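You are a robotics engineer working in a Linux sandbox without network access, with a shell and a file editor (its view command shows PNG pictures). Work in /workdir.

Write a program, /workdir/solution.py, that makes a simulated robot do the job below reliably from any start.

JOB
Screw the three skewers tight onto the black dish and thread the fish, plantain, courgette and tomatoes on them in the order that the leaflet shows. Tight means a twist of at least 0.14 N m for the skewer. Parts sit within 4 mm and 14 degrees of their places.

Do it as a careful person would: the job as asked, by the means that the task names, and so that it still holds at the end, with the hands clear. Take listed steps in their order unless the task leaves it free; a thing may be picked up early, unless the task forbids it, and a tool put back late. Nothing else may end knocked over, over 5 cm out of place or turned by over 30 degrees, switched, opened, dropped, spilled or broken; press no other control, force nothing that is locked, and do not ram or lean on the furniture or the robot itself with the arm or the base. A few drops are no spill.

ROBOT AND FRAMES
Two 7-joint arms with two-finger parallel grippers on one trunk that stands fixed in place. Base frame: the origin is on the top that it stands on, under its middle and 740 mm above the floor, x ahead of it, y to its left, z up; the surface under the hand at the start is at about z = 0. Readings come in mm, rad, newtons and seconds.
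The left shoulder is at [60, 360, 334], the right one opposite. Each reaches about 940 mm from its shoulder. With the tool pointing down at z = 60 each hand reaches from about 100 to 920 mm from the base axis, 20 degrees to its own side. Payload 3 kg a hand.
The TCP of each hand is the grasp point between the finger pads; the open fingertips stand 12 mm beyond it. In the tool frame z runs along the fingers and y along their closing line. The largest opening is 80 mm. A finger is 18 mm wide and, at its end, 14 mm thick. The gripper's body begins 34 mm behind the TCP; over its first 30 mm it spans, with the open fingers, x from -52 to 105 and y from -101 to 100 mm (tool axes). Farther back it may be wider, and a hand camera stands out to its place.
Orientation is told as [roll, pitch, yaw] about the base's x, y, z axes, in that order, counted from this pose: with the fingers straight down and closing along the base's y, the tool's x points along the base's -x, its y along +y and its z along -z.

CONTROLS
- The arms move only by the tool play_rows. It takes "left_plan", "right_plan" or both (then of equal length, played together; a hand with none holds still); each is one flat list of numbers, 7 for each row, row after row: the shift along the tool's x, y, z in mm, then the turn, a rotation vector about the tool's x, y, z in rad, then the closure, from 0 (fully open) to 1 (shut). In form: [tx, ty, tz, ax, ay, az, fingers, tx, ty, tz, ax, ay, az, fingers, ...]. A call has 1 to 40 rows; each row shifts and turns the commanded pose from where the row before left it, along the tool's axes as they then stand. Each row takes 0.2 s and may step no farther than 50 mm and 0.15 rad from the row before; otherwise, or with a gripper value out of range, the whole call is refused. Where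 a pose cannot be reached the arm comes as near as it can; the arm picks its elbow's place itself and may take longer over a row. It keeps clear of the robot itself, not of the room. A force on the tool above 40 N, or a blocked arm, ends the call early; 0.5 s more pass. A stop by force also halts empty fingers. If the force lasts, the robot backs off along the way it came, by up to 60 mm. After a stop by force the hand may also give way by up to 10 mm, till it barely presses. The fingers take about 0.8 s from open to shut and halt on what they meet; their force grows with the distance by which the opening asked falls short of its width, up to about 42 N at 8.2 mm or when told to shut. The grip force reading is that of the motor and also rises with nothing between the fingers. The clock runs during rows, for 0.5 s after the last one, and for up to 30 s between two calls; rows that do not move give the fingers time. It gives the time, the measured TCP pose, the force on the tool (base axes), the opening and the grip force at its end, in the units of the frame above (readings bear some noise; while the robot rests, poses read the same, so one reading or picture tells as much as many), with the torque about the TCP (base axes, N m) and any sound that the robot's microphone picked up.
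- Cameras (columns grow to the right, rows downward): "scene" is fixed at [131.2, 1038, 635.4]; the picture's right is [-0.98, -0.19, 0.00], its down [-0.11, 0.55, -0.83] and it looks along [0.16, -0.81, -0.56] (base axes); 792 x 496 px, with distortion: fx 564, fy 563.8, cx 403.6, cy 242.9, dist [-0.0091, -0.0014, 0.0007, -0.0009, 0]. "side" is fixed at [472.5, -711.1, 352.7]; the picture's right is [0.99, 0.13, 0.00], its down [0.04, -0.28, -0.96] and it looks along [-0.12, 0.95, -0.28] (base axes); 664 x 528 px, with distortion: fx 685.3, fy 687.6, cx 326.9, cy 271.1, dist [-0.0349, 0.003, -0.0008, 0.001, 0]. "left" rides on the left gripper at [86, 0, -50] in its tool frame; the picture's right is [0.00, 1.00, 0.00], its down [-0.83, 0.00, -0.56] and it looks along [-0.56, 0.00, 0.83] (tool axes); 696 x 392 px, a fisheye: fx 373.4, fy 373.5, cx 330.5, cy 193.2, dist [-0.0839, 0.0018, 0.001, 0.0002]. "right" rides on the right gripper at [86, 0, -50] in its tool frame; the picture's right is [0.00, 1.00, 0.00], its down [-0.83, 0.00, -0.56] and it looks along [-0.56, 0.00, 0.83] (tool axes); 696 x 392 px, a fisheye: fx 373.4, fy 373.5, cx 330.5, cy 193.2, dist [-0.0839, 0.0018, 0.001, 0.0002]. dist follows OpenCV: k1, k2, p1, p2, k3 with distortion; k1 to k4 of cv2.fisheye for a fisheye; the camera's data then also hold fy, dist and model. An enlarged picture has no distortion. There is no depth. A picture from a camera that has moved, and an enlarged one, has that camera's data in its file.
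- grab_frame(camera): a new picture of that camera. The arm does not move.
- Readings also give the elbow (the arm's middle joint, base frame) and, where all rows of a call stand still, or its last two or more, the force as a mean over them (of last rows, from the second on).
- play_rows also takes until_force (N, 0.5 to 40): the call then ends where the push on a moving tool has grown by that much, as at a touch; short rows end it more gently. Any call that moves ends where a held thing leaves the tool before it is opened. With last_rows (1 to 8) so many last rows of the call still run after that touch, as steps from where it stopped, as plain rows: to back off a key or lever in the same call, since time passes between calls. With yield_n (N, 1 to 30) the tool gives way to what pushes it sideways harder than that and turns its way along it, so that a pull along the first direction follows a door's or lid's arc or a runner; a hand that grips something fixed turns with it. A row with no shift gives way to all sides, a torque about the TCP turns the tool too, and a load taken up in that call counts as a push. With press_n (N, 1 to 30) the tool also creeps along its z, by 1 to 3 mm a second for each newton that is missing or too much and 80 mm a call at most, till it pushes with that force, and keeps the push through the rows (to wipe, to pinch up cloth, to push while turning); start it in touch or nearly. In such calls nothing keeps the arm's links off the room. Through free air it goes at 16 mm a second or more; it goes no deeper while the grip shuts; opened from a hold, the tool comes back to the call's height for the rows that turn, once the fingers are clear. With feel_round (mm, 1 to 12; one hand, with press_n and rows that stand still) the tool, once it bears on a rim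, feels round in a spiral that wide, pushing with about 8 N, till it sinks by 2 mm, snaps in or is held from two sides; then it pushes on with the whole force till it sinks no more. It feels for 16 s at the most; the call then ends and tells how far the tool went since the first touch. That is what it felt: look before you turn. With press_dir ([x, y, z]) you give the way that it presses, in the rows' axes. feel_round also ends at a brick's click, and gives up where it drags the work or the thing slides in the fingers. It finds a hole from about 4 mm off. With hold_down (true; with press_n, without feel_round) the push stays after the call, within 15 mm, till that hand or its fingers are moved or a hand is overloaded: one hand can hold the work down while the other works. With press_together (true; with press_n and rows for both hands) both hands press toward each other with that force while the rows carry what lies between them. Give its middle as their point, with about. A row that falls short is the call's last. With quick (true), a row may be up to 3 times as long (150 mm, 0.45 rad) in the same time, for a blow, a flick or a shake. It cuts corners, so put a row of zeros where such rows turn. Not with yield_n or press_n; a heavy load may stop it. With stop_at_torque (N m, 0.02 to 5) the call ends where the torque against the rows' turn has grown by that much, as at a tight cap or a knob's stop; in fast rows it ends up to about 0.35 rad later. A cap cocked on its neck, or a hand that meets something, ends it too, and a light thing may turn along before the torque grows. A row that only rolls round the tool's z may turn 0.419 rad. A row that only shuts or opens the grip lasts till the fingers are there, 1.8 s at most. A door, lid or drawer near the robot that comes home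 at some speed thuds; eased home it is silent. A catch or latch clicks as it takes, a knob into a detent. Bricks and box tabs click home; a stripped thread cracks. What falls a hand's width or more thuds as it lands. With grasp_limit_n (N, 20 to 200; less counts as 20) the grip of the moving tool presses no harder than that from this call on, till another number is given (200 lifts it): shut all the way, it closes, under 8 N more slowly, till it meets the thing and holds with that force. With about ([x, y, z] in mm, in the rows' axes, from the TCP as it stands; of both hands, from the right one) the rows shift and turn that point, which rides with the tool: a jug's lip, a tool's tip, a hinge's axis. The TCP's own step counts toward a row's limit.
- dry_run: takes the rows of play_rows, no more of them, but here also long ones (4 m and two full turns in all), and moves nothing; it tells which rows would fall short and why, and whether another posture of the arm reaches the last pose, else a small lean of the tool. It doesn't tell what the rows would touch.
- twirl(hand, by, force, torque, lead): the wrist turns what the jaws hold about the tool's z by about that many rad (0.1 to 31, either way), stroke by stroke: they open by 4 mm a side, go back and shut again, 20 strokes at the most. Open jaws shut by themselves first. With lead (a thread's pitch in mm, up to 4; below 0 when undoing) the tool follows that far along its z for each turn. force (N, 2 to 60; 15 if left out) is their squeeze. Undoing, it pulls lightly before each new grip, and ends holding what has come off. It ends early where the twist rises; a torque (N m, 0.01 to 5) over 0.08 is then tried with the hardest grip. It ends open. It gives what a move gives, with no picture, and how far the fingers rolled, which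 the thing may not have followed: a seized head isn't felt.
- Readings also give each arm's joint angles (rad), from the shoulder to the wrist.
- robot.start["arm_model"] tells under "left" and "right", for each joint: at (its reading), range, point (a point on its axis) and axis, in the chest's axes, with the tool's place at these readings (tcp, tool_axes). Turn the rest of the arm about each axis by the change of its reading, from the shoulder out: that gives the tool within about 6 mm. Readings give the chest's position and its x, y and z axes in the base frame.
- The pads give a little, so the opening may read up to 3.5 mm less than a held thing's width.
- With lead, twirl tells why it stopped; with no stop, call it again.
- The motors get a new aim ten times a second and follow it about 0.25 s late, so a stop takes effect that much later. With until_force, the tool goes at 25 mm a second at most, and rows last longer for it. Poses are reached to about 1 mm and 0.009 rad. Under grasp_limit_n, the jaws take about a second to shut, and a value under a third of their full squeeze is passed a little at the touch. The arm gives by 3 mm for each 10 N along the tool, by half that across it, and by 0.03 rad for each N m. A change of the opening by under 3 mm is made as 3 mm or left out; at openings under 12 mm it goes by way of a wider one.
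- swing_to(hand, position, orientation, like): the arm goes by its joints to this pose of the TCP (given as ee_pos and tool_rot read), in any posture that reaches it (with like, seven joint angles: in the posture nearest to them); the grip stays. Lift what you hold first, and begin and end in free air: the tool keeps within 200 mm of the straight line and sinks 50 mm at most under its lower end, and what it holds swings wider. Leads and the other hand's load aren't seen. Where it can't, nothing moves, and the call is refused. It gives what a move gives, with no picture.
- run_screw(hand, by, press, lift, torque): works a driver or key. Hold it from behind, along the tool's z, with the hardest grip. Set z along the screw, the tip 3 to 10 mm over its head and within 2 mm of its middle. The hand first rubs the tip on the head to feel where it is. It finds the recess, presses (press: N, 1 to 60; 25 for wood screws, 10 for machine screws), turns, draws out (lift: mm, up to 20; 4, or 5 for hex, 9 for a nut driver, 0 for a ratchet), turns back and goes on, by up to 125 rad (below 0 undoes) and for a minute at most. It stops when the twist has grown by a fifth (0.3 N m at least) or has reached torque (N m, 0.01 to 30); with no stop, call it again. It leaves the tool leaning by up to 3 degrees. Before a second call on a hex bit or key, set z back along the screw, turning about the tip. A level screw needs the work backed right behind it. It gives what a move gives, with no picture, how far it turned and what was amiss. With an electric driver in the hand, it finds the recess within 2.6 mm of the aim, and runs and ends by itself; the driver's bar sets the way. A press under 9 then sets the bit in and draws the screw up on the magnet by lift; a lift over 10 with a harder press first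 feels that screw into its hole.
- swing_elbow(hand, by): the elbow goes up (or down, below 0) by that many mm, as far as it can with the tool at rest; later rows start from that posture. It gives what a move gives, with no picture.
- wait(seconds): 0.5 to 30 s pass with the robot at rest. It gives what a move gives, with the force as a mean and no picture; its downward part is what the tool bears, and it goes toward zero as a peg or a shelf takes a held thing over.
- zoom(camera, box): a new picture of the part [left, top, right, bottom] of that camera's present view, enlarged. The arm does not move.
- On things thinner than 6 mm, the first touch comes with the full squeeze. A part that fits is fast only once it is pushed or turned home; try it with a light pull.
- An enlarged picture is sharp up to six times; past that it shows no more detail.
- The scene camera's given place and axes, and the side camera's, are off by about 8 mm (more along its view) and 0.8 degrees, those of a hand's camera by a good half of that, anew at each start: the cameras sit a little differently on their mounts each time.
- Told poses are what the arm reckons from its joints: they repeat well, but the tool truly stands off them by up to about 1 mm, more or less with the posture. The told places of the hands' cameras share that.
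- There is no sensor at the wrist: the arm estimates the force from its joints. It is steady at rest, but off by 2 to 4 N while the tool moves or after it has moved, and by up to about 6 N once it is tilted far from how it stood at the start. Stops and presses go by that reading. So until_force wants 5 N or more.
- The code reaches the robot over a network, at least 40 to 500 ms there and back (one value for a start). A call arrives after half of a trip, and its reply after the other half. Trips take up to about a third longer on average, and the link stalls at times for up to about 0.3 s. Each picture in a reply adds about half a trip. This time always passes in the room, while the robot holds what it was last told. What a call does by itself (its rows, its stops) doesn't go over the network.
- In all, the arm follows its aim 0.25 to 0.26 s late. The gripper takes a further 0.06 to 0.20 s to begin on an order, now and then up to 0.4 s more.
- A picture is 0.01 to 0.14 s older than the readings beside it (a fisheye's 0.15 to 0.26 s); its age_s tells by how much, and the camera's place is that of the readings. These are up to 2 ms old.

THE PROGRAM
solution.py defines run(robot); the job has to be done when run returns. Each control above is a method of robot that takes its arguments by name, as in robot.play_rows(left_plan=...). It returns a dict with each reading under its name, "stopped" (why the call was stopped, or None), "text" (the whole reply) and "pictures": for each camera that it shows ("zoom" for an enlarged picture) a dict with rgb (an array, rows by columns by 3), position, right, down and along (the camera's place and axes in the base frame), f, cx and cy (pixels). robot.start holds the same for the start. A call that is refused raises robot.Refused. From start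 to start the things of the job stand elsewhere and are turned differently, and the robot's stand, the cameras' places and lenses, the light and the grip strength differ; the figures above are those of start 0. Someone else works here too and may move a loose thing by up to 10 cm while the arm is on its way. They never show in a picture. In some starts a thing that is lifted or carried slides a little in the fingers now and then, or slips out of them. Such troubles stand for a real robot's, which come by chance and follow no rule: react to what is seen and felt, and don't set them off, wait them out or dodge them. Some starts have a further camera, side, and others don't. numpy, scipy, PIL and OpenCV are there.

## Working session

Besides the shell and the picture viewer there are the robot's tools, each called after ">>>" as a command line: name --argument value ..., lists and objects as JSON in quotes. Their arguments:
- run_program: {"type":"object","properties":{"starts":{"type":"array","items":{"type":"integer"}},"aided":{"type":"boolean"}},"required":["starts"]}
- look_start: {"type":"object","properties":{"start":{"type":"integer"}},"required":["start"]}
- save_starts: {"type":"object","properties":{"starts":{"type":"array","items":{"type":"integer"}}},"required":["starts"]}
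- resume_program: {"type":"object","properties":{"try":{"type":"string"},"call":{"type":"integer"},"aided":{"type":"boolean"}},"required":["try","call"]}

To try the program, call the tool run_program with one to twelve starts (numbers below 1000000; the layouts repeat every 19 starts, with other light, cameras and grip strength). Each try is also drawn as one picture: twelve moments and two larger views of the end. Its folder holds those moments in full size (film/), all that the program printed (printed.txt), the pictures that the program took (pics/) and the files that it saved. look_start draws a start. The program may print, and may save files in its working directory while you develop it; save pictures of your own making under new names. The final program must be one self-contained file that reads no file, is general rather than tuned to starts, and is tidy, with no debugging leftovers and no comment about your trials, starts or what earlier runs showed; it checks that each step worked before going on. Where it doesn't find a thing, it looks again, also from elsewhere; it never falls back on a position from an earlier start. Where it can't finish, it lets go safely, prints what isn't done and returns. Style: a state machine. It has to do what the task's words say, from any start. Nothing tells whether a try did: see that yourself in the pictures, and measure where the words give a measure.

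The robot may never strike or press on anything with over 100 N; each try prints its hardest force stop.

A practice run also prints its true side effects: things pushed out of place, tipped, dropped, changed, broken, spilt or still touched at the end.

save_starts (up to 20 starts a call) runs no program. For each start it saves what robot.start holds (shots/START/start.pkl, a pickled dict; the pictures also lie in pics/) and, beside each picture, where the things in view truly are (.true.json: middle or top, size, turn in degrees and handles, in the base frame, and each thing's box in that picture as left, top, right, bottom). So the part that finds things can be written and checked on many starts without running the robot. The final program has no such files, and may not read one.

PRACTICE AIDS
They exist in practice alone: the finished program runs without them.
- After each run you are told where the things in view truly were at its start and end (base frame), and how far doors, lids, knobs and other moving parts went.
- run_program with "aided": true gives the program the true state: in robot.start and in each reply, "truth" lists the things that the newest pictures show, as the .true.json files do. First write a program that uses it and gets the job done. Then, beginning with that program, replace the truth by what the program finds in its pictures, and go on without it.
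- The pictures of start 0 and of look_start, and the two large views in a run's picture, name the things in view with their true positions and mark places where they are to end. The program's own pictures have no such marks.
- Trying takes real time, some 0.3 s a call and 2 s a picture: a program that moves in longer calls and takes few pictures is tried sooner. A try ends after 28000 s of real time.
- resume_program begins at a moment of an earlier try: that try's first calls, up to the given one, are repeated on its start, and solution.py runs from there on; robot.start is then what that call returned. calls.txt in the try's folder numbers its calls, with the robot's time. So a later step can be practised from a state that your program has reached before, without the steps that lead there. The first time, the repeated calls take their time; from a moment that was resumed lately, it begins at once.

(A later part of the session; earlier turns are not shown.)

```bash
cd /workdir && sed -n 1,330p src/h_job.py
```

```text
from g_plan import *

# The leaflet's three skewers, from the one farthest from the dish's tab, each from the bottom up.
RECIPES = (
    (PLANTAIN, FISH, COURGETTE, TOMATO),
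    (COURGETTE, TOMATO, PLANTAIN, FISH),
    (FISH, COURGETTE, TOMATO, PLANTAIN),
)
MOST_TROUBLES = 14
NUT_GRIP = 32  # N; from 12 N on, the fingers slip round the nut only at a twist above 0.14 N m
THREAD_ANGLE = 19.6  # a little more than the thread's three turns
MOST_ASKEW = np.radians(9)
PARKING_PLACES = ((190, 830, 400.0), (150, 740, 430.0), (260, 740, 430.0))
SURVEY_POSES = ((480, 403, 42), (480, 420, 12), (160, 420, 12), (160, 403, 42))  # y, x, lean
CALIBRATION_POSES = (  # yaw from the arm's own direction, lean, sideways shift
    (0, 34, 130),
    (0, 34, -130),
    (0, 5, 0),
    (90, 15, 0),
    (150, 5, 0),
    (-90, 15, 0),
    (-150, 5, 0),
    (60, 45, 0),
    (-60, 45, 0),
    (0, 55, 0),
    (0, 45, 70),
)


class Job:
    """The state machine. Each state does one step, checks it and gives the next state."""

    def __init__(self, robot):
        self.robot = robot
        self.arms = [Arm(robot, "left"), Arm(robot, "right")]
        self.scene = Scene(RECIPES)
        self.post = self.thing = self.held = self.descent = None
        self.lifted = False
        self.surveys = self.troubles = self.misses = 0

    def run(self, state):
        while state:
            try:
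                state = state()
            except (Trouble, self.robot.Refused) as trouble:
                print(f"{state.__name__}: {trouble}")
                self.troubles += 1
                state = self.recover if self.troubles < MOST_TROUBLES + 6 else self.report

    # Getting about

    def use(self, arm):
        """Makes this the working arm, with the other one out of its way."""
        for other in self.arms:
            if other is not arm:
                self.park(other)
        self.arm = arm

    def park(self, arm):
        if not arm.parked:
            self.arm, side = arm, arm.outward
            if not any(self.go(np.multiply(p, [1, side, 1]), hand_axes(side * 1.3, 0.2)) for p in PARKING_PLACES):
                raise Trouble(f"the {arm.side} arm has no way aside")
            arm.parked = True

    def go(self, p, R):
        """Brings the working hand to a pose in free air; False where there is no way."""
        arm, boxes = self.arm, hand_boxes(80)
        goal = arm.joints.posture(p, R)
        if goal is None:
            return False
        if self.held:
            load = self.held.balls()[:, :3]
            boxes = np.r_[boxes, [[load.min(axis=0) - 5, load.max(axis=0) + 5]]]
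        arm.rise(cruise(self.held))
        for stops in routes(arm, self.scene.obstacles(self.held and self.thing), goal, boxes):
            if all(arm.swing(*arm.joints.forward(q)[:2], q) for q in stops[:-1]):
                return arm.swing(p, R, goal)
        return False

    def begin(self, descents):
        """Brings a hand to the top of the first of these descents that it can get to."""
        refused = {arm: [] for arm in self.arms}
        for descent in descents:
            arm = descent.arm
            if len(refused[arm]) < 6 and not any(map(descent.resembles, refused[arm])):
                self.use(arm)
                if self.go(descent.top, descent.R) and arm.can_pass([descent.ready, descent.p]):
                    self.descent = descent
                    return True
                refused[arm].append(descent)
        return False

    def with_either_arm(self, descents, without):
        """The usable descents of the working arm, and then those of the other."""
        for arm in sorted(self.arms, key=lambda arm: arm is not self.arm):
            yield from usable(descents(arm), self.scene.obstacles(without))

    def lower(self, below=0.0, step=4, force=8):
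        """Goes to the end of the descent, or so far below; gives by how much something stopped the hand."""
        descent = self.descent
        end = descent.p - below * UP
        stopped = self.arm.feel(end, descent.R, step, until_force=force)
        return np.linalg.norm(self.arm.pose()[0] - end) if stopped else 0.0

    def withdraw(self):
        """Goes back up the way that the hand came down."""
        arm, descent = self.arm, self.descent
        if descent and arm.aim[0][2] < descent.ready[2] - 2:
            way = unit(descent.ready - descent.p)
            arm.move(arm.aim[0] + way * (descent.ready[2] - arm.aim[0][2]) / way[2], arm.aim[1], 12)
        self.descent = None
        arm.rise(cruise(self.held))

    def release(self, opening):
        self.arm.open(opening)
        self.held = None
        self.withdraw()

    def holds(self, held):
        """Whether the fingers have such a thing; a tomato may lie between them with next to no force."""
        arm, breadth = self.arm, held.breadth()
        if held.kind is TOMATO and arm.read("gripper_force") < 0.8:
            return arm.read("opening") < 35 and Glimpse(arm.picture(), TOMATO, arm.pose()[0]).found
        return arm.read("gripper_force") > 0.7 and 0.7 * breadth - 1 < arm.read("opening") < breadth + 7

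    def held_pose(self):
        p, R = self.arm.pose()
        return p + R @ self.held.centre, R @ self.held.axes

    def look(self, target, earlier, wish=None):
        """A wide view of the target, along another sight than the earlier ones."""
        for p, R in look_poses(self.arm, around(self.scene.obstacles(), target, 250), target, earlier, wish):
            if self.go(p, R):
                earlier.append(R @ CAMERA_SIGHT)
                return self.arm.picture()
        raise Trouble("there is no place to look from")

    def check_dish(self, view):
        """Measures the dish anew; False where it is not as it was, and had to be looked for."""
        scene, swell = self.scene, self.arm.swell
        hiding = [post.balls(scene.dish) for post in scene.posts]
        if self.held:
            hiding.append(Thing(self.held.kind, *self.held_pose()).balls())
        dish, quality = scene.dish.refitted([view.without(hiding)], swell, 10)
        if quality > 0.4 and np.linalg.norm(dish.stud(0, 0) - scene.dish.stud(0, 0)) < 8:
            scene.dish = dish
            return True
        self.withdraw()
        self.troubles += 0.5
        sights, views = [], []
        for _ in range(4):
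            views.append(self.look(dish.stud(1, 15), sights))
            dish, quality = (scene.find_dish(views, swell) or dish).refitted(views, swell, 10)
            if quality > 0.5 and len(views) > 1:
                scene.dish = dish
                return False
        raise Trouble("the dish is not to be seen")

    # States: getting to know the table

    def start(self):
        for arm in self.arms:
            p, R = arm.aim
            arm.feel(np.r_[p[:2], max(p[2], 400)], R, 35)
        return self.survey

    def survey(self):
        """Maps the table and lists the things on it, from somewhere else each time."""
        if self.troubles >= MOST_TROUBLES:
            return self.finish
        scene, views = self.scene, {}
        aside = (0, 1, -1)[self.surveys % 3]
        self.surveys += 1
        self.thing = None
        for arm in sorted(self.arms, key=lambda arm: arm is not self.arm):
            self.use(arm)
            arm.open(80)
            poses = [([x, arm.outward * y + 90 * aside, 430.0], np.radians(lean)) for y, x, lean in SURVEY_POSES]
            views[arm] = [arm.picture() for p, lean in poses if self.go(np.array(p), hand_axes(0.3 * aside, lean))]
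        every = [view for some in views.values() for view in some]
        scene.map_table(every)
        dish = scene.find_dish(every)
        if dish is None:
            raise Trouble("the dish is not to be seen")
        scene.dish = dish
        for arm in sorted(self.arms, key=lambda arm: arm is not self.arm):
            if not arm.mount.any():
                self.calibrate(arm, views[arm])
        scene.map_table(every)
        scene.find_things(every)
        return self.choose

    def calibrate(self, arm, surveyed):
        """Measures how a hand's camera sits on its mount, from the dish's outline in many views."""
        self.use(arm)
        dish, views = self.scene.dish, []
        target = dish.stud(1, 15)
        ahead = np.arctan2(*(target - arm.joints.shoulder)[1::-1])
        for yaw, lean, shift in CALIBRATION_POSES:
            R = hand_axes(ahead + np.radians(yaw), np.radians(lean))
            if len(views) < 6 and self.go(viewpoint(target, R, shift), R):
                views.append(arm.picture())
        near = [view for view in surveyed if np.linalg.norm((view.eye - target)[:2]) < 330]
        outlines = [outline for outline in (dish.outline(view, 28) for view in views + near) if len(outline.pixels) > 100]

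        def misfit(x):
            for outline in outlines:
                outline.view.place(x[3:9])
            return np.concatenate([Dish(*x[:3]).misfit(outline, x[9]) for outline in outlines])

        if len(outlines) < 4:
            raise Trouble("too few views show the dish")
        spread = [10, 10, 0.1, 3, 3, 3, 0.005, 0.005, 0.005, 0.3]
        either_way = [np.r_[dish.numbers + [0, 0, half_turn], np.zeros(6), -0.6] for half_turn in (0, np.pi)]
        x = max((fit(misfit, start, spread) for start in either_way), key=lambda x: agreement(misfit(x)))
        if agreement(misfit(x)) < 0.65:
            raise Trouble("the views of the dish do not agree")
        self.scene.dish, arm.mount, arm.swell = Dish(*x[:3]), x[3:9], x[9]
        for view in surveyed:
            view.place(arm.mount)

    def choose(self):
        """Picks the next step: first the skewers, then the food layer by layer."""
        posts = self.scene.posts
        layer = min(post.threaded for post in posts)
        self.thing, self.lifted, self.misses = None, False, 0
        self.post = self.next_post()
        if layer == len(RECIPES[0]) or self.troubles >= MOST_TROUBLES:
            return self.finish
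        if self.post is None:
            wanted = [(post, post.recipe[layer]) for post in posts if post.threaded == layer]
        elif self.post.has_skewer:
            return self.tighten if self.post.screwed else self.screw
        else:
            wanted = [(self.post, SKEWER)]
        things = [(post, thing) for post, kind in wanted for thing in self.scene.loose if thing.kind is kind]
        if not things:
            raise Trouble(f"no {wanted[0][1].name} is to be seen")
        arm, self.post, self.thing = min(((arm, *pair) for arm in self.arms for pair in things), key=self.effort)
        self.use(arm)
        return self.locate

    def next_post(self):
        """The post to work on, in an order that leaves a way to every nut; if it can be, the middle one first."""
        posts = [post for post in self.scene.posts if not post.tight]
        posts.sort(key=lambda post: (not post.has_skewer, post.index != 1))
        if len(posts) > 1 and not posts[0].has_skewer:
            for order in itertools.permutations(posts):
                if all(self.nut_in_reach(post, order[:i]) for i, post in enumerate(order)):
                    return order[0]
        return posts[0] if posts else None

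    def nut_in_reach(self, post, standing):
        dish = self.scene.dish
        skewers = [Thing(SKEWER, dish.stud(other.index, NUT_TOP)).balls() for other in standing]
        obstacles = np.vstack([self.scene.obstacles(post), *skewers])
        return any(any(usable(nut_grasps(arm, dish, post), obstacles)) for arm in self.arms)

    def effort(self, option):
        arm, post, thing = option
        places = np.array([thing.centre, self.scene.dish.stud(post.index, 0)])
        reach = np.linalg.norm((places - arm.joints.shoulder)[:, :2], axis=1)
        strain = np.maximum(350 - reach, 0) / 150 + np.maximum(reach - 620, 0) / 60
        in_the_way = np.linalg.norm(thing.centre - self.scene.dish.stud(1, 0)) < 140
        return strain.sum() + 0.5 * (arm is not self.arm) + thing.failures - 2 * in_the_way

    # States: fetching a thing

    def locate(self):
        if self.troubles >= MOST_TROUBLES:
            return self.finish
        self.measure(self.thing)
        return self.pick

    def measure(self, thing):
        """Finds a loose thing's pose by looking at it from two or more sides."""
        glimpses, sights, wish = [], [], None
        self.arm.open(80)
        for _ in range(6):
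            wide, before = self.look(thing.centre, sights, wish), thing.centre
            place = self.scene.follow(wide).get(thing, thing.centre)
            if thing.centre is not before:
                glimpses = []
            glimpse = self.scene.glimpse(self.arm.enlarged(wide, place, 45), thing, place, 12)
            glimpses += [glimpse] * int(glimpse.found)
            if len(sights) > len(glimpses) + 2:
                break
            if len(glimpses) < 2:
                continue
            centre, axes, quality = self.scene.resting_pose(glimpses)
            if quality < 0.55:
                glimpses = glimpses[-1:]
                continue
            turned = skin_sides([g.view for g in glimpses], centre, axes) if thing.kind is FISH else [axes]
            thing.centre, thing.axes = centre, turned[0]
            if len(turned) == 1 or len(glimpses) > 3:
                return
            wish = unit(sum(-axes[:, 1] * [1, 1, 0] for axes in turned[:2]) + 0.01 * turned[0][:, 1] * [-1, -1, 0])
        self.scene.unconfirmed.append(thing)
        raise Trouble(f"the {thing.kind.name} is not where it was")

    def to_post(self, arm, held):
        """The usable descents that bring a held thing onto its post; one that is only moved aside has no post."""
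        descents = deliveries(arm, held, self.scene.dish, self.post) if self.post else []
        return usable(descents, self.scene.obstacles(self.post, self.thing))

    def to_stand(self, arm, held):
        """Those that stand it upright on the bare table, where it can be taken anew."""
        return self.to_table(arm, held, upright(held))

    def to_table(self, arm, held, poses=None):
        """Those that put it on the bare table, as it lay unless poses are given."""
        obstacles = self.scene.obstacles(self.thing)
        for spot in free_spots(self.scene, obstacles):
            yield from usable(set_downs(arm, held, spot, [(self.thing.axes, 0)] if poses is None else poses), obstacles)

    def good_grasps(self):
        """The usable grasps from which the thing can be brought to its post, then those that lead to a new grip."""
        obstacles, verdicts = self.scene.obstacles(self.thing), {}
        arms = sorted(self.arms, key=lambda arm: arm is not self.arm)
        passes = {arm: list(itertools.tee(usable(grasps(arm, self.thing), obstacles), 3)) for arm in arms}
        for ways, arm in itertools.product((self.to_post, self.to_stand, self.to_table), arms):
            for grasp in passes[arm].pop():
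                held = grasp.held
                shape = held.axes if held.kind is FISH else held.axes[:, 2]
                key = ways, arm, tuple(shape.round(1).ravel()), held.centre.round(-1).sum()
                if key not in verdicts:
                    verdicts[key] = any(ways(arm, held))
```

```bash
cd /workdir && sed -n 330,640p src/h_job.py; cat src/dev.py
```

```text
                    verdicts[key] = any(ways(arm, held))
                if verdicts[key]:
                    yield grasp

    def pick(self):
        """Takes the thing, after a last look from close by."""
        thing = self.thing
        if not self.begin(self.good_grasps()):
            return self.make_room
        arm, grasp = self.arm, self.descent
        arm.open(grasp.opening)
        arm.move(grasp.ready, grasp.R)
        centre, quality = thing.centre, 1.0
        if not (thing.kind is SKEWER and thing.lies()):
            glimpse = self.scene.glimpse(arm.picture(), thing, thing.centre, 9)
            centre, _, quality = adjusted([glimpse], thing.centre, thing.axes, 3 * np.eye(3)[:2])
        if quality < 0.4 or np.linalg.norm(centre - thing.centre) > 4:
            self.withdraw()
            thing.failures += 0.5
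            self.troubles += 0.25
            return self.locate
        shift = (centre - thing.centre) / 2
        thing.centre, grasp.p = thing.centre + shift, grasp.p + shift
        if self.lower(step=5) > 3:
            return self.miss
        if thing.kind is TOMATO:
            arm.ease_shut(33.2, 30.3)
        else:
            arm.shut(200 if thing.kind is SKEWER else 20)
        if not self.holds(grasp.held):
            return self.miss
        self.held, self.lifted = grasp.held, True
        self.held.centre += (grasp.p - arm.pose()[0]) @ grasp.R * [1, 0, 1]
        self.withdraw()
        return self.carry

    def miss(self):
        """Backs off from a grasp that failed, so as to try another."""
        print(f"pick: the fingers did not get the {self.thing.kind.name}")
        self.thing.missed.append(self.descent.R[:, 1])
        self.thing.failures += 0.5
        self.troubles += 0.5
        self.release(self.descent.opening)
        return self.locate

    def make_room(self):
        """Where the hand has no way to a thing or a post: measures the things round it, then moves one aside."""
        goal = self.thing or self.post
        near = self.scene.neighbours(goal.balls() if self.thing else goal.balls(self.scene.dish))
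        unmeasured = [thing for thing in near if thing.axes is None]
        for thing in unmeasured:
            self.measure(thing)
        if unmeasured:
            return self.pick if self.thing else self.choose
        print(f"make_room: there is no way to the {self.thing.kind.name if self.thing else 'skewer'}")
        goal.failures += 3
        self.troubles += 0.5
        if not near or goal.failures < 6:
            return self.choose
        self.post, self.thing = None, min(near, key=lambda thing: thing.failures)
        self.thing.failures += 0.5
        return self.locate

    def carry(self):
        """Brings the held thing over its post, or sets it down where this grip will not do."""
        self.check_hold()
        return self.align if self.begin(self.to_post(self.arm, self.held)) else self.set_down

    def check_hold(self):
        if not self.holds(self.held):
            raise Trouble(f"the {self.held.kind.name} has slipped out of the fingers")

    def slide(self):
        """How far the held piece shows to have slid in the fingers, across the camera's sight."""
        wide, (centre, axes), R = self.arm.picture(), self.held_pose(), self.arm.pose()[1]
        across = unit(np.cross(centre - wide.eye, R[:, 1]))
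        found = adjusted([Glimpse(wide, self.held.kind, centre, 14)], centre, axes, [4 * across, R[:, 1]])[0]
        return (found - centre) @ across

    def find_nut(self, wide):
        """Measures where the held skewer's nut hangs; far aside means that it has turned in the fingers."""
        (centre, axes), (p, R), held = self.held_pose(), self.arm.pose(), self.held
        glimpse = Glimpse(self.arm.enlarged(wide, centre, 45), SKEWER, centre, 18)
        aside = [4 * np.cross(R[:, 1], axes[:, 2]), R[:, 1]]
        for shifts in (aside, [*aside, 4 * axes[:, 2]]):
            found, _, quality = adjusted([glimpse], centre, axes, shifts)
            if quality > 0.6:
                found = (found - p) @ R
                angle = np.arctan2(*found[::2]) - np.arctan2(*held.centre[::2])
                held.centre, held.axes = found, turn("y", angle * (abs(angle) > 0.045)) @ held.axes
                return

    def align(self):
        """Measures the dish and the held thing, and brings the two into line."""
        arm = self.arm
        for _ in range(4):
            wide = arm.picture()
            self.check_hold()
            if not self.check_dish(wide):
                return self.carry
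            self.scene.follow(wide, self.thing)
            if self.held.kind is SKEWER:
                self.find_nut(wide)
            p, R = arm.aim
            options = deliveries(arm, self.held, self.scene.dish, self.post)
            descent = max(options, key=lambda option: np.trace(option.R @ R.T), default=None)
            if descent is None or not descent.possible(self.scene.obstacles(self.post, self.thing)):
                self.withdraw()
                self.troubles += 0.5
                return self.carry
            self.descent = descent
            if np.linalg.norm((descent.ready - p)[:2]) > 15:
                arm.rise(descent.top[2])
                arm.move(descent.top, descent.R)
            arm.move(descent.ready, descent.R, 25)
            if np.linalg.norm(descent.ready - p) < 5:
                return self.seat if self.held.kind is SKEWER else self.thread
        raise Trouble(f"the {self.held.kind.name} does not come into line")

    def set_down(self):
        """Puts the held thing on the table."""
        self.withdraw()
        self.check_hold()
        if not any(self.begin(ways(self.arm, self.held)) for ways in (self.to_stand, self.to_table)):
            raise Trouble(f"there is no room for the {self.held.kind.name}")
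        descent = self.descent
        self.arm.move(descent.ready, descent.R)
        self.lower(below=8 if self.held.kind is SKEWER else 2, step=2, force=6)
        self.thing.centre, self.thing.axes = self.held_pose()[0], None
        self.troubles += 0.25
        self.release(descent.opening + 10)
        return self.choose

    # States: fitting a thing

    def seat(self):
        """Sets the skewer's nut over the stud."""
        arm = self.arm
        self.lower(below=1, step=2, force=6)
        if self.held_pose()[0][2] > NUT_TOP + 8:
            arm.feel(*arm.aim, press_n=6, feel_round=4, press_dir=(-UP @ arm.aim[1]).tolist())
        self.check_hold()
        if self.held_pose()[0][2] > NUT_TOP + 8:
            raise Trouble("the nut does not go over the stud")
        self.scene.put_on(self.post, self.thing)
        self.held = self.thing = None
        if arm.aim[1][2, 2] > -0.998:
            self.release(40)
        return self.screw

    def screw(self):
        """Spins the skewer down its thread till it stops."""
        scene, post = self.scene, self.post
        if not self.descent:
            if not self.reach_post(rod_grasps):
                return self.make_room
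            if not 2.5 < self.arm.shut(200) < 12:
                raise Trouble("the fingers did not get the skewer")
        left, stopped = THREAD_ANGLE, None
        while left > 1 and not stopped:
            rolled, stopped = self.arm.twirl(left)
            left -= max(rolled, 3)
        if stopped and not ("too hard" in stopped or "twist" in stopped):
            raise Trouble(stopped)
        post.screwed = True
        self.release(26)
        return self.tighten

    def reach_post(self, ways):
        """Brings open fingers round a part of the post's skewer; False where there is no way."""
        scene, post = self.scene, self.post
        if not self.begin(self.with_either_arm(lambda arm: ways(arm, scene.dish, post), post)):
            return False
        arm, descent, before = self.arm, self.descent, scene.dish.stud(post.index, 0)
        arm.open(descent.opening)
        if not self.check_dish(arm.picture()):
            return self.reach_post(ways)
        shift = scene.dish.stud(post.index, 0) - before
        descent.p = descent.p + shift
        arm.move(descent.top + shift, descent.R)
        if self.lower(step=6) > 3:
            raise Trouble("something stopped the hand short of the skewer")
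        return True

    def tighten(self):
        """Turns the nut, stroke by stroke, till its teeth show that it stands while the firm grip slips round it."""
        if not self.reach_post(nut_grasps):
            return self.make_room
        arm, post, teeth = self.arm, self.post, []
        (p, R), nut = arm.aim, self.scene.dish.stud(post.index, NUT_TOP)
        for stroke in range(7):
            if not 18 < arm.shut(NUT_GRIP) < 31 or arm.read("gripper_force") < 12:
                raise Trouble("the fingers did not get the nut")
            arm.move(p, self.descent.turned, 20)
            arm.open(34)
            arm.move(p, R)
            if stroke:
                teeth.append(knurl(arm.enlarged(arm.picture(), nut, 22), nut))
            post.tight = len(teeth) > 1 and np.cos(teeth[-1] - teeth[-2]).mean() > 0.4
            if post.tight:
                break
        self.withdraw()
        post.screwed = post.tight
        self.troubles += 2 * (not post.tight)
        return self.choose

    def mouth(self):
        """The place of the lower end of the held piece's hole."""
        centre, axes = self.held_pose()
        return centre - self.held.kind.height / 2 * axes[:, 2]

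    def thread(self):
        """Lowers the piece over the skewer's tip, feeling round for its hole if need be, and lets it slide down."""
        arm, kind, R = self.arm, self.held.kind, self.descent.R
        above = self.scene.dish.stud(self.post.index, TIP + 8)
        aside = [3.5 * turn("z", np.radians(way)) @ np.cross(UP, R[:, 1]) for way in (0, 180, 60, 240, 120, 300)]
        before = self.slide() if kind is TOMATO else 0.0
        for offset in [0 * UP, *aside]:
            for _ in range(3):
                shift = above + offset - self.mouth()
                if np.linalg.norm(shift) > 0.7:
                    arm.nudge(shift)
            start = arm.aim[0]
            stopped = arm.feel(start - 19 * UP, R, 1.2, until_force=6)
            if self.mouth()[2] < TIP - 4:
                break
            arm.rise(start[2])
        else:
            print(f"thread: the {kind.name} does not go over the tip")
            return self.set_down
        self.check_hold()
        if kind is TOMATO and abs(self.slide() - before) > 2.5:
            print("thread: the tip has pushed the tomato aside")
            return self.set_down
        if not stopped:
            arm.feel(np.r_[start[:2], self.descent.p[2]], R, 3, until_force=6)
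        self.release(self.descent.opening)
        return self.inspect

    def inspect(self):
        """Looks whether the thing has come to rest where it belongs."""
        post, kind, dish = self.post, self.thing.kind, self.scene.dish
        height = NUT_TOP + 3 if kind is SKEWER else post.level(post.threaded) + kind.height / 2
        place, sights = dish.stud(post.index, height), []
        for looks in range(3):
            wide = self.look(place, sights) if looks else self.arm.picture()
            glimpse = self.scene.glimpse(self.arm.enlarged(wide, place, 45), self.thing, place, 14)
            centre, axes, quality = adjusted([glimpse], place, dish.axes, np.diag([1, 1, 8]), [0.3 * UP])
            if quality > (0.5 if kind is SKEWER else 0.3) and np.linalg.norm(centre - place) < 8:
                post.askew = rotvec(axes @ dish.axes.T)[2]
                if kind.corners and abs(post.askew) > MOST_ASKEW and self.misses < 2:
                    return self.straighten
                self.scene.put_on(post, self.thing)
                return self.choose
        print(f"inspect: the {kind.name} is not on its post")
        self.troubles += 0.25
        return self.survey

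    def straighten(self):
        """Turns a piece on its skewer till it faces as the leaflet shows."""
        self.misses += 1
        if self.reach_post(top_piece_grasps):
            arm, (p, R) = self.arm, self.arm.aim
            arm.shut(20)
            arm.move(p, self.descent.turned, 12)
            arm.open(self.descent.opening)
            arm.move(p, R)
            self.withdraw()
        return self.inspect

    # States: mishaps and the end

    def recover(self):
        """Backs off, and goes on with what the hand still holds or else takes stock."""
        arm = self.arm
        arm.call("wait", seconds=0.5)
        if self.thing:
            self.thing.failures += 1
        if self.held and self.holds(self.held):
            self.withdraw()
            self.misses += 1
            return self.carry if self.misses % 3 and self.troubles < MOST_TROUBLES else self.set_down
        self.release(max(arm.read("opening") + 8 * (self.held is not None or arm.closure == 1), 30))
        lifted, self.lifted = self.lifted, False
        return self.inspect if lifted and self.thing and self.post else self.survey

    def finish(self):
        for arm in sorted(self.arms, key=lambda arm: arm is not self.arm):
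            self.park(arm)
        return self.report

    def report(self):
        for post in self.scene.posts:
            missing = [kind.name for kind in post.recipe[post.threaded :]]
            if not post.tight:
                print(f"Not done: skewer {post.index + 1} is not screwed tight.")
            if missing:
                print(f"Not done: skewer {post.index + 1} lacks {', '.join(missing)}.")


def run(robot):
    job = Job(robot)
    job.run(job.start)
# ---- development hooks
import pickle,time as _t,os,glob,sys as _sys
RESUME=None
np.set_printoptions(suppress=True,precision=2,linewidth=200)
D=dict(time=0,truth=[],shots=[],state='',n=0,job=None)
def _kind(n): return {k.name:k for k in (*KINDS,SKEWER)}[n]
class _P(pickle.Pickler):
    def persistent_id(s,o):
        if isinstance(o,Kind): return ('kind',o.name)
        if isinstance(o,Proxy): return ('robot',)
        if isinstance(o,type) and o.__name__ in('Job','Arm','Scene','Dish','WoodenBoard','BlueBoard','Post','Thing','Descent','Kinematics'): return ('class',o.__name__)
        if isinstance(o,dict) and 'pictures' in o: return ('reading',{k:v for k,v in o.items() if k not in('pictures','truth')})
class _U(pickle.Unpickler):
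    def persistent_load(s,p): return _kind(p[1]) if p[0]=='kind' else D['robot'] if p[0]=='robot' else globals()[p[1]] if p[0]=='class' else p[1]
_L=open('log.txt','a')
_print=print
def print(*a,**k): _print(*a,file=_L,flush=True); _print(*a) if not str(a[0]).startswith(('  ','==')) else None
def log(*a): print('  ',*a)
class Proxy:
    def __init__(s,r): s.r=r; s.start=r.start; s.Refused=r.Refused
    def __getattr__(s,n):
        def f(**k):
            D['n']+=1
            try: r=getattr(s.r,n)(**k)
            except s.Refused as e: log('REFUSED',n,str(e)[:80],np.round(k.get('position',0))); raise
            D['time']=r.get('time',D['time'])
            if r.get('pictures'):
                T=r.get('truth') or []; D['truth']=T['things'] if isinstance(T,dict) else T
            h=k.get('hand') or ('left' if 'left_plan' in k else 'right')
            extra=[l for l in r['text'].split('\n') if not l.startswith(('left','right','chest','time','stopped'))] if n in('twirl','play_rows','swing_to','wait') else []
            if n=='dry_run':
                if 'every row is in reach' not in r['text']: log('DRY',r['text'][:300])
                return r
            if r.get('stopped') or any(extra) or any(x in k for x in('until_force','stop_at_torque','grasp_limit_n','press_n')):
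                log('#%d'%D['n'],n,{a:b for a,b in k.items() if a in('until_force','stop_at_torque','grasp_limit_n','press_n')},r[h+'_ee_pos'],'F',r[h+'_force'],'Tz',r[h+'_ft_torque'][2],'op',r[h+'_opening'],r[h+'_gripper_force'],(r['stopped'] or '')[:110].replace('the force on the tool changed by as much as was asked; the commanded pose now lies on the row','TOUCH'),' | '.join(extra)[:300])
            return r
        return f
def truth_of(kind,c):
    T=[t for t in D['truth'] if kind.name in t['name'] and t['size'][0]<60]
    if not T: return ''
    def cen(t): return np.array(t['centre'],float)-([0,0,54] if kind is SKEWER else 0)
    t=min(T,key=lambda t:np.linalg.norm(cen(t)-c)); return 'err %s tilt %s yaw %s'%((c-cen(t)).round(1),t['tilt'],t['yaw'])
def _pose(A): return 'tilt %.0f yaw %.0f'%(np.degrees(np.arccos(min(1,A[2,2]))),np.degrees(np.arctan2(A[1,0],A[0,0])))
_adj=adjusted
def adjusted(g,c,A,*a,**k):
    r=_adj(g,c,A,*a,**k); who=_sys._getframe(1).f_code.co_name
    if who not in('fit_piece','<listcomp>','slide'): log(who,g[0].kind.name,r[0].round(1),'d',(r[0]-c).round(1),_pose(r[1]),'q %.2f'%r[2],'||',truth_of(g[0].kind,r[0]))
    return r
_fp=fit_piece
def fit_piece(g):
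    r=_fp(g); log('fit',len(g),r[0].round(1),_pose(r[1]),'q %.2f'%r[2],'||',truth_of(g[0].kind,r[0])); return r
_fl=fit_lying
def fit_lying(v,n):
    r=_fl(v,n); log('lying',r[0].round(1),r[1][:,2].round(2),'q %.2f'%r[2],'||',truth_of(SKEWER,r[0]+54*r[1][:,2]-54*UP)); return r
_rf=Dish.refitted
def _refitted(s,*a):
    d,q=_rf(s,*a); log('dish',d.numbers.round(3),'d',(d.numbers-s.numbers).round(2),'q %.2f'%q); return d,q
Dish.refitted=_refitted
_cal=Job.calibrate
def _calibrate(s,arm,v):
    _cal(s,arm,v); log('calibrated',arm.side,arm.mount[:3],np.degrees(arm.mount[3:]),'swell %.2f'%arm.swell,s.scene.dish.numbers,[(t['centre'],t['yaw']) for t in D['truth'] if 'dish' in t['name']])
Job.calibrate=_calibrate
_beg=Job.begin
def _begin(s,d):
    r=_beg(s,d)
    if r: d=s.descent; log('descent',d.arm.side,d.p.round(),'yaw %.0f lean %.0f roll %.0f'%(np.degrees(np.arctan2(-d.R[0,1],d.R[1,1])),np.degrees(np.arcsin(d.R[2,0])),np.degrees(np.arcsin(d.R[2,1]))),d.held and (d.held.centre.round(1),d.held.axes[:,2].round(2)))
    else: log('no descent')
    return r
Job.begin=_begin
_view=Arm.view
def _v(s,pic):
    v=_view(s,pic); j=D['job']; q={k:x for k,x in pic.items() if k!='rgb'}; q['png']=cv2.imencode('.png',pic['rgb'])[1]
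    D['shots'].append(dict(state=D['state'],n=D['n'],hand=s.side,pic=q,p=s.pose()[0],R=s.pose()[1],mount=s.mount,T=s.table,swell=s.swell,opening=float(s.read('opening')),truth=D['truth'],kind=j.thing and j.thing.kind.name,
        thing=j.thing and (j.thing.centre,j.thing.axes),held=j.held and (j.held.centre,j.held.axes),dish=j.scene.dish and j.scene.dish.numbers,post=j.post and (j.post.index,j.post.threaded)))
    return v
Arm.view=_v
_ease=Arm.ease_shut
def _e(s,*a):
    n=D['n']; _ease(s,*a); log('eased',D['n']-n,'%.2f'%(80-80*s.closure),s.read('opening'),s.read('gripper_force'))
Arm.ease_shut=_e
_slide=Job.slide
def _s(s):
    r=_slide(s); c=s.held_pose()[0]; log('slide %.1f'%r,'grip',s.arm.read('opening'),s.arm.read('gripper_force'),truth_of(s.held.kind,c)); return r
Job.slide=_s
_feel=Arm.feel
def _f(s,p,R,step=3,**k):
    r=_feel(s,p,R,step,**k); j=D['job']
    if D['state']=='thread' and j.held and 'until_force' in k: log('depth %.1f'%(TIP-j.mouth()[2]),'off',(j.mouth()-j.scene.dish.stud(j.post.index,0))[:2].round(1),'STOP' if r else '')
    return r
Arm.feel=_f
_kn=knurl
def knurl(v,c):
    k=_kn(v,c); log('knurl','%.2f'%np.cos(k-D.get('k',k)).mean(),[t['yaw'] for t in D['truth'] if np.linalg.norm(np.array(t['centre'][:2])-c[:2])<6 and t['centre'][2]>50]); D['k']=k; return k
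def peek(s,tag):
    if not D['truth']: return
    D['robot'].grab_frame(camera='scene'); log('TRUTH',tag,[(t['centre'],t['yaw'],t['tilt']) for t in D['truth'] if np.linalg.norm(np.array(t['centre'][:2])-s.scene.dish.stud(s.post.index,0)[:2])<25])
_tw=Arm.twirl
def _twirl(s,a):
    r=_tw(s,a); peek(D['job'],'twirl'); return r
Arm.twirl=_twirl
def _wrap(name):
    f=getattr(Job,name)
    def g(s):
        D['state']=name
        with open('st_%04d_%s.pkl'%(D['n'],name),'wb') as o: _P(o).dump(s)
        print('== #%d t=%.0f cpu=%.0f %s %s %s'%(D['n'],D['time'],_t.process_time(),name,s.arm.side,(s.thing.kind.name,s.thing.centre.round(),s.post and s.post.index) if s.thing else ''),flush=True)
        r=f(s)
        if name in('tighten','inspect'): peek(s,name)
        if name=='survey': log([(t.kind.name[:4],*t.centre[:2].round().astype(int).tolist()) for t in s.scene.loose])
        return r
    g.__name__=name; setattr(Job,name,g)
for _n in [n for n in 'start survey choose locate pick miss make_room carry align set_down seat screw tighten thread inspect straighten recover finish report push_down raise_skewer review'.split() if hasattr(Job,n)]: _wrap(_n)
def run(robot):
    D['robot']=robot=Proxy(robot)
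    try:
        if RESUME:
            job=_U(open(RESUME,'rb')).load(); n,state=os.path.basename(RESUME)[3:-4].split('_',1); D['n']=int(n)
        else: job,state=Job(robot),'start'
        if RESUME: _sys.path.insert(0,'/workdir/tmp'); __import__('up').upgrade(job)
        D['job']=job; job.run(getattr(job,state))
    finally: pickle.dump(D['shots'],open('shots.pkl','wb'))
```

```bash
cd /workdir && cat src/f_scene.py
```

```text
from e_arm import *

WALL = 750.0
BOARD_TOP = 12.0
STUD_SPACING = 73.5
DISH_FLOOR = 6.0
NUT_TOP = 36.5
ROD_LENGTH = 126.5
TIP = NUT_TOP + ROD_LENGTH
GRIP_HEIGHT = ROD_LENGTH - 24
CELL = 4
FLOOR = np.moveaxis(np.mgrid[20:740:CELL, -860:860:CELL], 0, -1).astype(float)


def rounded_box(length, width, radius, z):
    ways = np.linspace(0, 2 * np.pi, 28, endpoint=False) + np.pi / 28
    ways = np.column_stack([np.cos(ways), np.sin(ways)])
    flat = np.sign(ways) * (np.array([length, width]) / 2 - radius) + radius * ways / np.cos(np.pi / 28)
    return np.c_[flat, np.full(28, z)]


def along(outline, spacing):
    """Points all along a closed outline."""
    sides = zip(outline, np.roll(outline, -1, axis=0))
    return np.vstack([np.linspace(a, b, int(np.linalg.norm(b - a) / spacing) + 1, endpoint=False) for a, b in sides])


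def balls(points, radius):
    points = np.reshape(points, (-1, 3))
    return np.c_[points, np.full(len(points), radius)]


def column(x, y, top, radius):
    return balls([(x, y, z) for z in np.arange(0, top, radius / 2)], radius)


ROBOT_COLUMNS = np.r_[
    column(60, 360, 420, 66),
    column(60, -360, 420, 66),
    balls([(60, side * 360, z) for side in (1, -1) for z in (0, 260, 334)], 76),
    column(0, 0, 100, 52),  # the stand between the arms, its plate and its pole
    balls([(x, y, 103) for x in (30, 57) for y in (-16, 16)], 24),
    column(-25, 0, 800, 45),
]


class Thing:
    """A piece of food or a skewer. Its axes are None till it has been seen from near."""

    def __init__(self, kind, centre, axes=None):
        self.kind, self.centre, self.axes = kind, np.array(centre, float), axes
        self.failures = 0
        self.missed = []  # the closing lines of the grasps that failed

    def breadth(self):
        """A held thing's width between the fingers."""
        return 5 if self.kind is SKEWER else np.ptp(self.kind.body @ self.axes[1])

    def opening(self):
        return self.breadth() + 15

    def depth(self):
        """How far its lowest part lies under its centre."""
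        nut = np.r_[ring(12.5, 0), ring(12.5, -NUT_HEIGHT)]
        return -((nut if self.kind is SKEWER else self.kind.body) @ self.axes[2]).min()

    def lies(self):
        return self.axes[2, 2] < 0.7

    def balls(self):
        axes = np.eye(3) if self.axes is None else self.axes
        if self.kind is SKEWER:
            rod = np.outer(np.linspace(0, ROD_LENGTH - 2.5, 32), axes[:, 2])
            nut = np.r_[ring(8, -4), ring(8, 4 - NUT_HEIGHT)][::4] @ axes.T
            return np.r_[balls(self.centre + rod, 2.5), balls(self.centre + nut, 5)]
        if self.axes is None:
            return balls(self.centre, self.kind.reach + 3)
        return np.r_[balls(self.centre + self.kind.body @ axes.T, 1), balls(self.centre, self.kind.height / 2)]


class Slab:
    """A flat thing of a known shape on the table: its middle and the way of its long side."""

    def __init__(self, x, y, yaw):
        self.numbers = np.array([x, y, yaw])
        self.axes = turn("z", yaw)

    def place(self, points):
        return np.array(points, float) @ self.axes.T + [*self.numbers[:2], 0]

    def covers(self, point):
        return (abs((point - self.place(0 * UP)) @ self.axes)[:2] < np.divide(self.size, 2)).all()

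    def outline(self, view, within):
        """The rim of the patch of its colour, as far as that lies near where its rim should."""
        grown, shrunk = (along(rounded_box(*np.add(self.size, 2 * d), 30, 12), 20) for d in (within, -within))
        band = view.cover(self.place(grown)) & ~view.cover(self.place(shrunk))
        labels, areas, _ = patches(view.masks[self.colour], 3)
        patch = np.isin(labels, 1 + np.flatnonzero(areas > 1000 * view.scale(self.place(0 * UP)) ** 2))
        return Outline(view, ndimage.binary_fill_holes(patch), band & view.open, 240)

    def misfit(self, outline, swell):
        """The swell is how many pixels the patch looks larger all round than it is."""
        errors = np.min([outline.misfit(self.place(body)) for body in self.bodies], axis=0)
        return errors - swell / outline.view.scale(self.place(0 * UP))

    def refitted(self, views, swell, within):
        """The thing as the views show it, and how well they agree on it."""
        outlines = [o for o in (self.outline(view, within) for view in views) if len(o.pixels) > 100]
        if not outlines:
            return self, 0.0

        def misfit(numbers):
            return np.concatenate([type(self)(*numbers).misfit(outline, swell) for outline in outlines])

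        numbers = fit(misfit, self.numbers, [8, 8, 0.08])
        return type(self)(*numbers), agreement(misfit(numbers))


class Dish(Slab):
    """The black dish, whose own x points to its tab."""

    colour, size = "black", (235, 120)
    bodies = (
        np.r_[rounded_box(235, 120, 30, 17), rounded_box(229, 117, 27, 0)],
        np.r_[rounded_box(40, 49, 2, 16), rounded_box(40, 49, 2, 12)] + [121.5, 0, 0],
    )

    def stud(self, index, z):
        return self.place([(index - 1) * STUD_SPACING, 0, z])

    def balls(self):
        rim = np.r_[along(rounded_box(230, 115, 28, 15), 4), along(self.bodies[1][:28], 4) - [0, 0, 2]]
        bottom = [(x, y, DISH_FLOOR - 4) for x in range(-104, 105, 8) for y in range(-48, 49, 8)]
        return np.r_[balls(self.place(rim), 2.5), balls(self.place(bottom), 4)]


class WoodenBoard(Slab):
    colour, size = "orange", (238, 208)
    bodies = (np.r_[rounded_box(*size, 1, BOARD_TOP), rounded_box(*size, 1, 0)],)

    def balls(self):
        top = [(x, y, BOARD_TOP - 2) for x in range(-114, 115, 6) for y in range(-99, 100, 6)]
        return balls(self.place(np.r_[along(rounded_box(235, 205, 1, BOARD_TOP - 2), 3), top]), 1.5)


class BlueBoard(WoodenBoard):
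    colour = "blue"


class Post:
    """One of the dish's studs with what stands on it."""

    def __init__(self, index, recipe):
        self.index, self.recipe = index, recipe
        self.has_skewer = self.screwed = self.tight = False
        self.threaded = self.failures = 0
        self.askew = 0.0  # how far the piece that was threaded last has turned in its fall

    def level(self, count):
        """The height of the top of so many pieces."""
        return NUT_TOP + sum(kind.height for kind in self.recipe[:count])

    def heights(self, kind):
        """The heights at which it has something of this kind's colour."""
        if kind is SKEWER:
            return [25, NUT_TOP] if self.has_skewer else [25]
        tops = [self.level(n + 1) for n in range(self.threaded) if self.recipe[n] is kind]
        return [top - down for top in tops for down in (0, kind.height)]

    def balls(self, dish):
        parts = [balls(dish.stud(self.index, 0) + ring(9, 13)[::4], 5), balls(dish.stud(self.index, 25), 4)]
        if self.has_skewer:
            parts.append(Thing(SKEWER, dish.stud(self.index, NUT_TOP + 4 * (not self.screwed))).balls())
        for n, kind in enumerate(self.recipe[: self.threaded]):
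            parts.append(Thing(kind, dish.stud(self.index, self.level(n) + kind.height / 2), dish.axes).balls())
        return np.vstack(parts)


def votes(views, names, z):
    """For each cell of the table, how many views show one of these materials at this height over it."""
    cells = np.c_[FLOOR.reshape(-1, 2), np.full(FLOOR.size // 2, z)]
    total = sum(view.sample(np.any([view.masks[n] for n in names], axis=0) & view.open, cells) * 1 for view in views)
    return total.reshape(FLOOR.shape[:2])


def largest(cells, thinnest):
    labels, areas, _ = patches(cells, thinnest / CELL)
    return labels == 1 + areas.argmax() if len(areas) else labels > 0


def rectangle(cells):
    """The middle of the smallest rectangle round some cells, and the way of its long side."""
    middle, (length, width), degrees = cv2.minAreaRect(np.float32(FLOOR[cells]))
    return *middle, np.radians(degrees + 90 * (width > length))


class Scene:
    """What is known of the table and the things on it."""

    def __init__(self, recipes):
        self.posts = [Post(index, recipe) for index, recipe in enumerate(recipes)]
        self.dish = None
        self.boards, self.loose, self.unconfirmed = [], [], []
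        self.furniture = ROBOT_COLUMNS
        self.table = self.bare = np.zeros(FLOOR.shape[:2], bool)

    def map_table(self, views):
        """Finds the bare table, the boards and the leaflet."""
        self.bare = patches(votes(views, ["table"], 0) > 0, 5)[0] > 0
        self.table = self.hull(largest(self.bare, 20), box=True)
        boards = [self.showing(views, board.colour, BOARD_TOP) for board in (WoodenBoard, BlueBoard)]
        if not all(cells.any() for cells in boards):
            raise Trouble("a board is not to be seen")
        self.boards = [
            board(*rectangle(cells)).refitted(views, 0, 14)[0] for board, cells in zip((WoodenBoard, BlueBoard), boards)
        ]
        covered = self.table & ~np.any([self.bare, self.showing(views, "black", 15), *map(self.hull, boards)], axis=0)
        covered = ndimage.binary_opening(covered & (FLOOR[..., 0] > 400), np.ones((15, 15)))
        covered = self.hull(largest(covered, 20))
        ramp = np.minimum(np.cumsum(covered, axis=0) * CELL * 2 - CELL, 280)
        leaflet = balls(np.c_[FLOOR[covered], ramp[covered]], 1.5)
        self.furniture = np.vstack([ROBOT_COLUMNS, leaflet, *(board.balls() for board in self.boards)])
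        self.table = ndimage.binary_erosion(self.table & ~covered, iterations=4, border_value=1)

    def showing(self, views, name, z):
        """The largest stretch of the table where most views show this material at this height."""
        others = [other for other in ("table", "black", "grey", "blue") if other != name]
        cells = ndimage.binary_fill_holes(votes(views, [name], z) > votes(views, others, z))
        return largest(cells & self.table, 50)

    @staticmethod
    def hull(cells, box=False):
        """The cells within the convex hull of some cells, or within the smallest rectangle round them."""
        points = np.int32(np.argwhere(cells)[:, ::-1])
        filled = np.zeros(cells.shape, np.uint8)
        if len(points):
            outline = cv2.boxPoints(cv2.minAreaRect(points)).round() if box else cv2.convexHull(points)
            cv2.fillConvexPoly(filled, np.int32(outline), 1)
        return filled > 0

    @staticmethod
    def within(cells, point):
        i, j = np.round((point[:2] - FLOOR[0, 0]) / CELL).astype(int)
        return 0 <= i < cells.shape[0] and 0 <= j < cells.shape[1] and cells[i, j]

    def find_dish(self, views, swell=0.0):
        """The dish as the views show it anywhere on the table, or None."""
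        cells = self.showing(views, "black", 15)
        if cells.sum() * CELL**2 < 15000:
            return None
        *middle, yaw = rectangle(cells)
        guesses = [Dish(*(middle - 9 * turn("z", a)[:2, 0]), a) for a in (yaw, yaw + np.pi)]
        if self.dish:
            guesses = [max(guesses, key=lambda guess: guess.axes[:, 0] @ self.dish.axes[:, 0])]
        return max((guess.refitted(views, swell, 28) for guess in guesses), key=lambda found: found[1])[0]

    def sightings(self, view, kind):
        """Where a wide view shows patches of the colour and size of a loose thing of this kind."""
        taken = [self.dish.stud(post.index, z) for post in self.posts for z in post.heights(kind)]
        if kind is PLANTAIN:
            view = self.without_wood(view)
        labels, _, middles = patches(seeds(view, kind), 3)
        places = []
        for label, (box, middle) in enumerate(zip(ndimage.find_objects(labels), middles), 1):
            roughly = view.at_height(middle, 25)[0]
            for pixel in lumps(np.pad(labels[box] == label, 1), view.scale(roughly), kind):
                place = view.at_height(pixel + [box[1].start - 1, box[0].start - 1], self.ground(roughly) + 18)[0]
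                sight = unit(place - view.eye)
                on_post = any(np.linalg.norm(np.cross(point - view.eye, sight)) < kind.reach for point in taken)
                on_robot = (np.linalg.norm(ROBOT_COLUMNS[:, :3] - place, axis=1) < ROBOT_COLUMNS[:, 3]).any()
                whole = view.sample(view.open, place + ring(16, 0)).all()
                if whole and self.within(self.table, place) and not (on_post or on_robot):
                    places.append(place)
        return places

    def find_things(self, views):
        """Lists the loose things anew: of each kind as many as are still wanted, the most often seen."""
        earlier, self.loose, ranked = self.loose, [], []
        for kind in (SKEWER, *KINDS):
            seen = [(place, view.eye) for view in views for place in self.sightings(view, kind)]
            seen.sort(key=lambda pair: unit(pair[0] - pair[1])[2])
            groups = []
            for place, eye in seen:
                group = next((g for g in groups if np.linalg.norm(g[0] - place) < 25), None)
                groups.append([place]) if group is None else group.append(place)
            doubts = np.reshape([thing.centre for thing in self.unconfirmed if thing.kind is kind], (-1, 3))
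            for group in groups:
                doubted = (np.linalg.norm(doubts - group[0], axis=1) < 25).sum()
                ranked.append((len(group) / 3**doubted, Thing(kind, group[0])))
        for _, thing in sorted(ranked, key=lambda pair: -pair[0]):
            lacking = sum(other.kind is thing.kind for other in self.loose) < self.wanted(thing.kind)
            if lacking and all(np.linalg.norm(other.centre - thing.centre) > 20 for other in self.loose):
                self.loose.append(thing)
        for thing, old in itertools.product(self.loose, earlier):
            if thing.kind is old.kind and np.linalg.norm((thing.centre - old.centre)[:2]) < 15:
                thing.failures = old.failures

    def wanted(self, kind):
        if kind is SKEWER:
            return sum(not post.has_skewer for post in self.posts)
        return sum(post.recipe[post.threaded :].count(kind) for post in self.posts)

    def follow(self, view, in_hand=None):
        """Notes where a wide view shows that things have been moved; gives where it shows each."""
        shown = {}
        for kind in (SKEWER, *KINDS):
            things = [thing for thing in self.loose if thing.kind is kind and thing is not in_hand]
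            places = self.sightings(view, kind) if things else []
            pairs = sorted(
                (np.linalg.norm(np.cross(thing.centre - place, unit(place - view.eye))), i, j)
                for (i, thing), (j, place) in itertools.product(enumerate(things), enumerate(places))
            )
            taken = []
            for apart, i, j in pairs:
                thing = things[i]
                if thing in shown or j in taken or apart > 140:
                    continue
                if apart > 17:
                    if not view.sample(view.open, thing.centre)[0]:
                        continue
                    thing.centre, thing.axes = places[j], None
                shown[thing] = places[j]
                taken.append(j)
        return shown

    def put_on(self, post, thing):
        self.loose.remove(thing)
        post.threaded += thing.kind is not SKEWER
        post.has_skewer = True

    def neighbours(self, body):
        """The loose things that may be in a hand's way to a body of balls, the nearest first."""
        apart = {thing: distance.cdist(body[:, :3], thing.balls()[:, :3]).min() for thing in self.loose}
        return sorted((thing for thing in apart if 0 < apart[thing] < 110), key=apart.get)

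    def ground(self, point):
        """The height of what a thing stands on at a point."""
        return DISH_FLOOR if self.dish.covers(point) else BOARD_TOP * any(board.covers(point) for board in self.boards)

    def resting_pose(self, glimpses):
        """A loose thing's pose, and how well it fits; one that stands nearly level on the ground is put so."""
        kind = glimpses[0].kind
        centre, axes, quality = fit_skewer(glimpses) if kind is SKEWER else fit_piece(glimpses)
        up = axes[:, np.abs(axes[2]).argmax() if kind is FISH else 2]
        if abs(up[2]) < np.cos(np.radians(9)):
            return centre, axes, quality
        level = from_rotvec(np.cross(up, UP) * np.sign(up[2])) @ axes
        height = self.ground(centre) + Thing(kind, centre, level).depth()
        if abs(centre[2] - height) < 5:
            centre[2] = height
        return adjusted(glimpses, centre, level, 3 * np.eye(3)[:2], [0.1 * UP] * (kind.corners > 0))[:2] + (quality,)

    def without_wood(self, view):
        """The view with the wooden board, a shade less green and too large, taken out of the plantain's masks."""
        top = self.boards[0].balls()[:, :3]
        board = ndimage.binary_dilation(view.cover(top), iterations=8)
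        shades = view.ungreen[board & view.masks["orange"]]
        if not len(shades):
            return view
        labels, areas, _ = patches(board & (view.ungreen > np.percentile(shades, 70) - 0.018), 3)
        large = 1 + np.flatnonzero(areas > 1500 * view.scale(top.mean(axis=0)) ** 2)
        wood = np.isin(labels, np.r_[large, labels[[1, -2]].ravel(), labels[:, [1, -2]].ravel()]) & (labels > 0)
        view = copy.copy(view)
        view.masks = {**view.masks, **{name: view.masks[name] & ~wood for name in ("plantain", "slice")}}
        return view

    def glimpse(self, view, thing, near, within):
        """A glimpse of a thing near a point, kept apart from the pieces beside it."""
        beside = [other for other in self.loose if other is not thing and other.kind is not SKEWER]
        view = view.without([other.balls() for other in beside if 20 < np.linalg.norm(other.centre - near) < 55])
        return Glimpse(self.without_wood(view) if thing.kind is PLANTAIN else view, thing.kind, near, within)

    def obstacles(self, *without):
        """Everything that a hand must keep off, as balls."""
        parts = [self.furniture] + [thing.balls() for thing in self.loose if thing not in without]
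        if self.dish:
            parts += [self.dish.balls()] + [post.balls(self.dish) for post in self.posts if post not in without]
        return np.vstack(parts)
```

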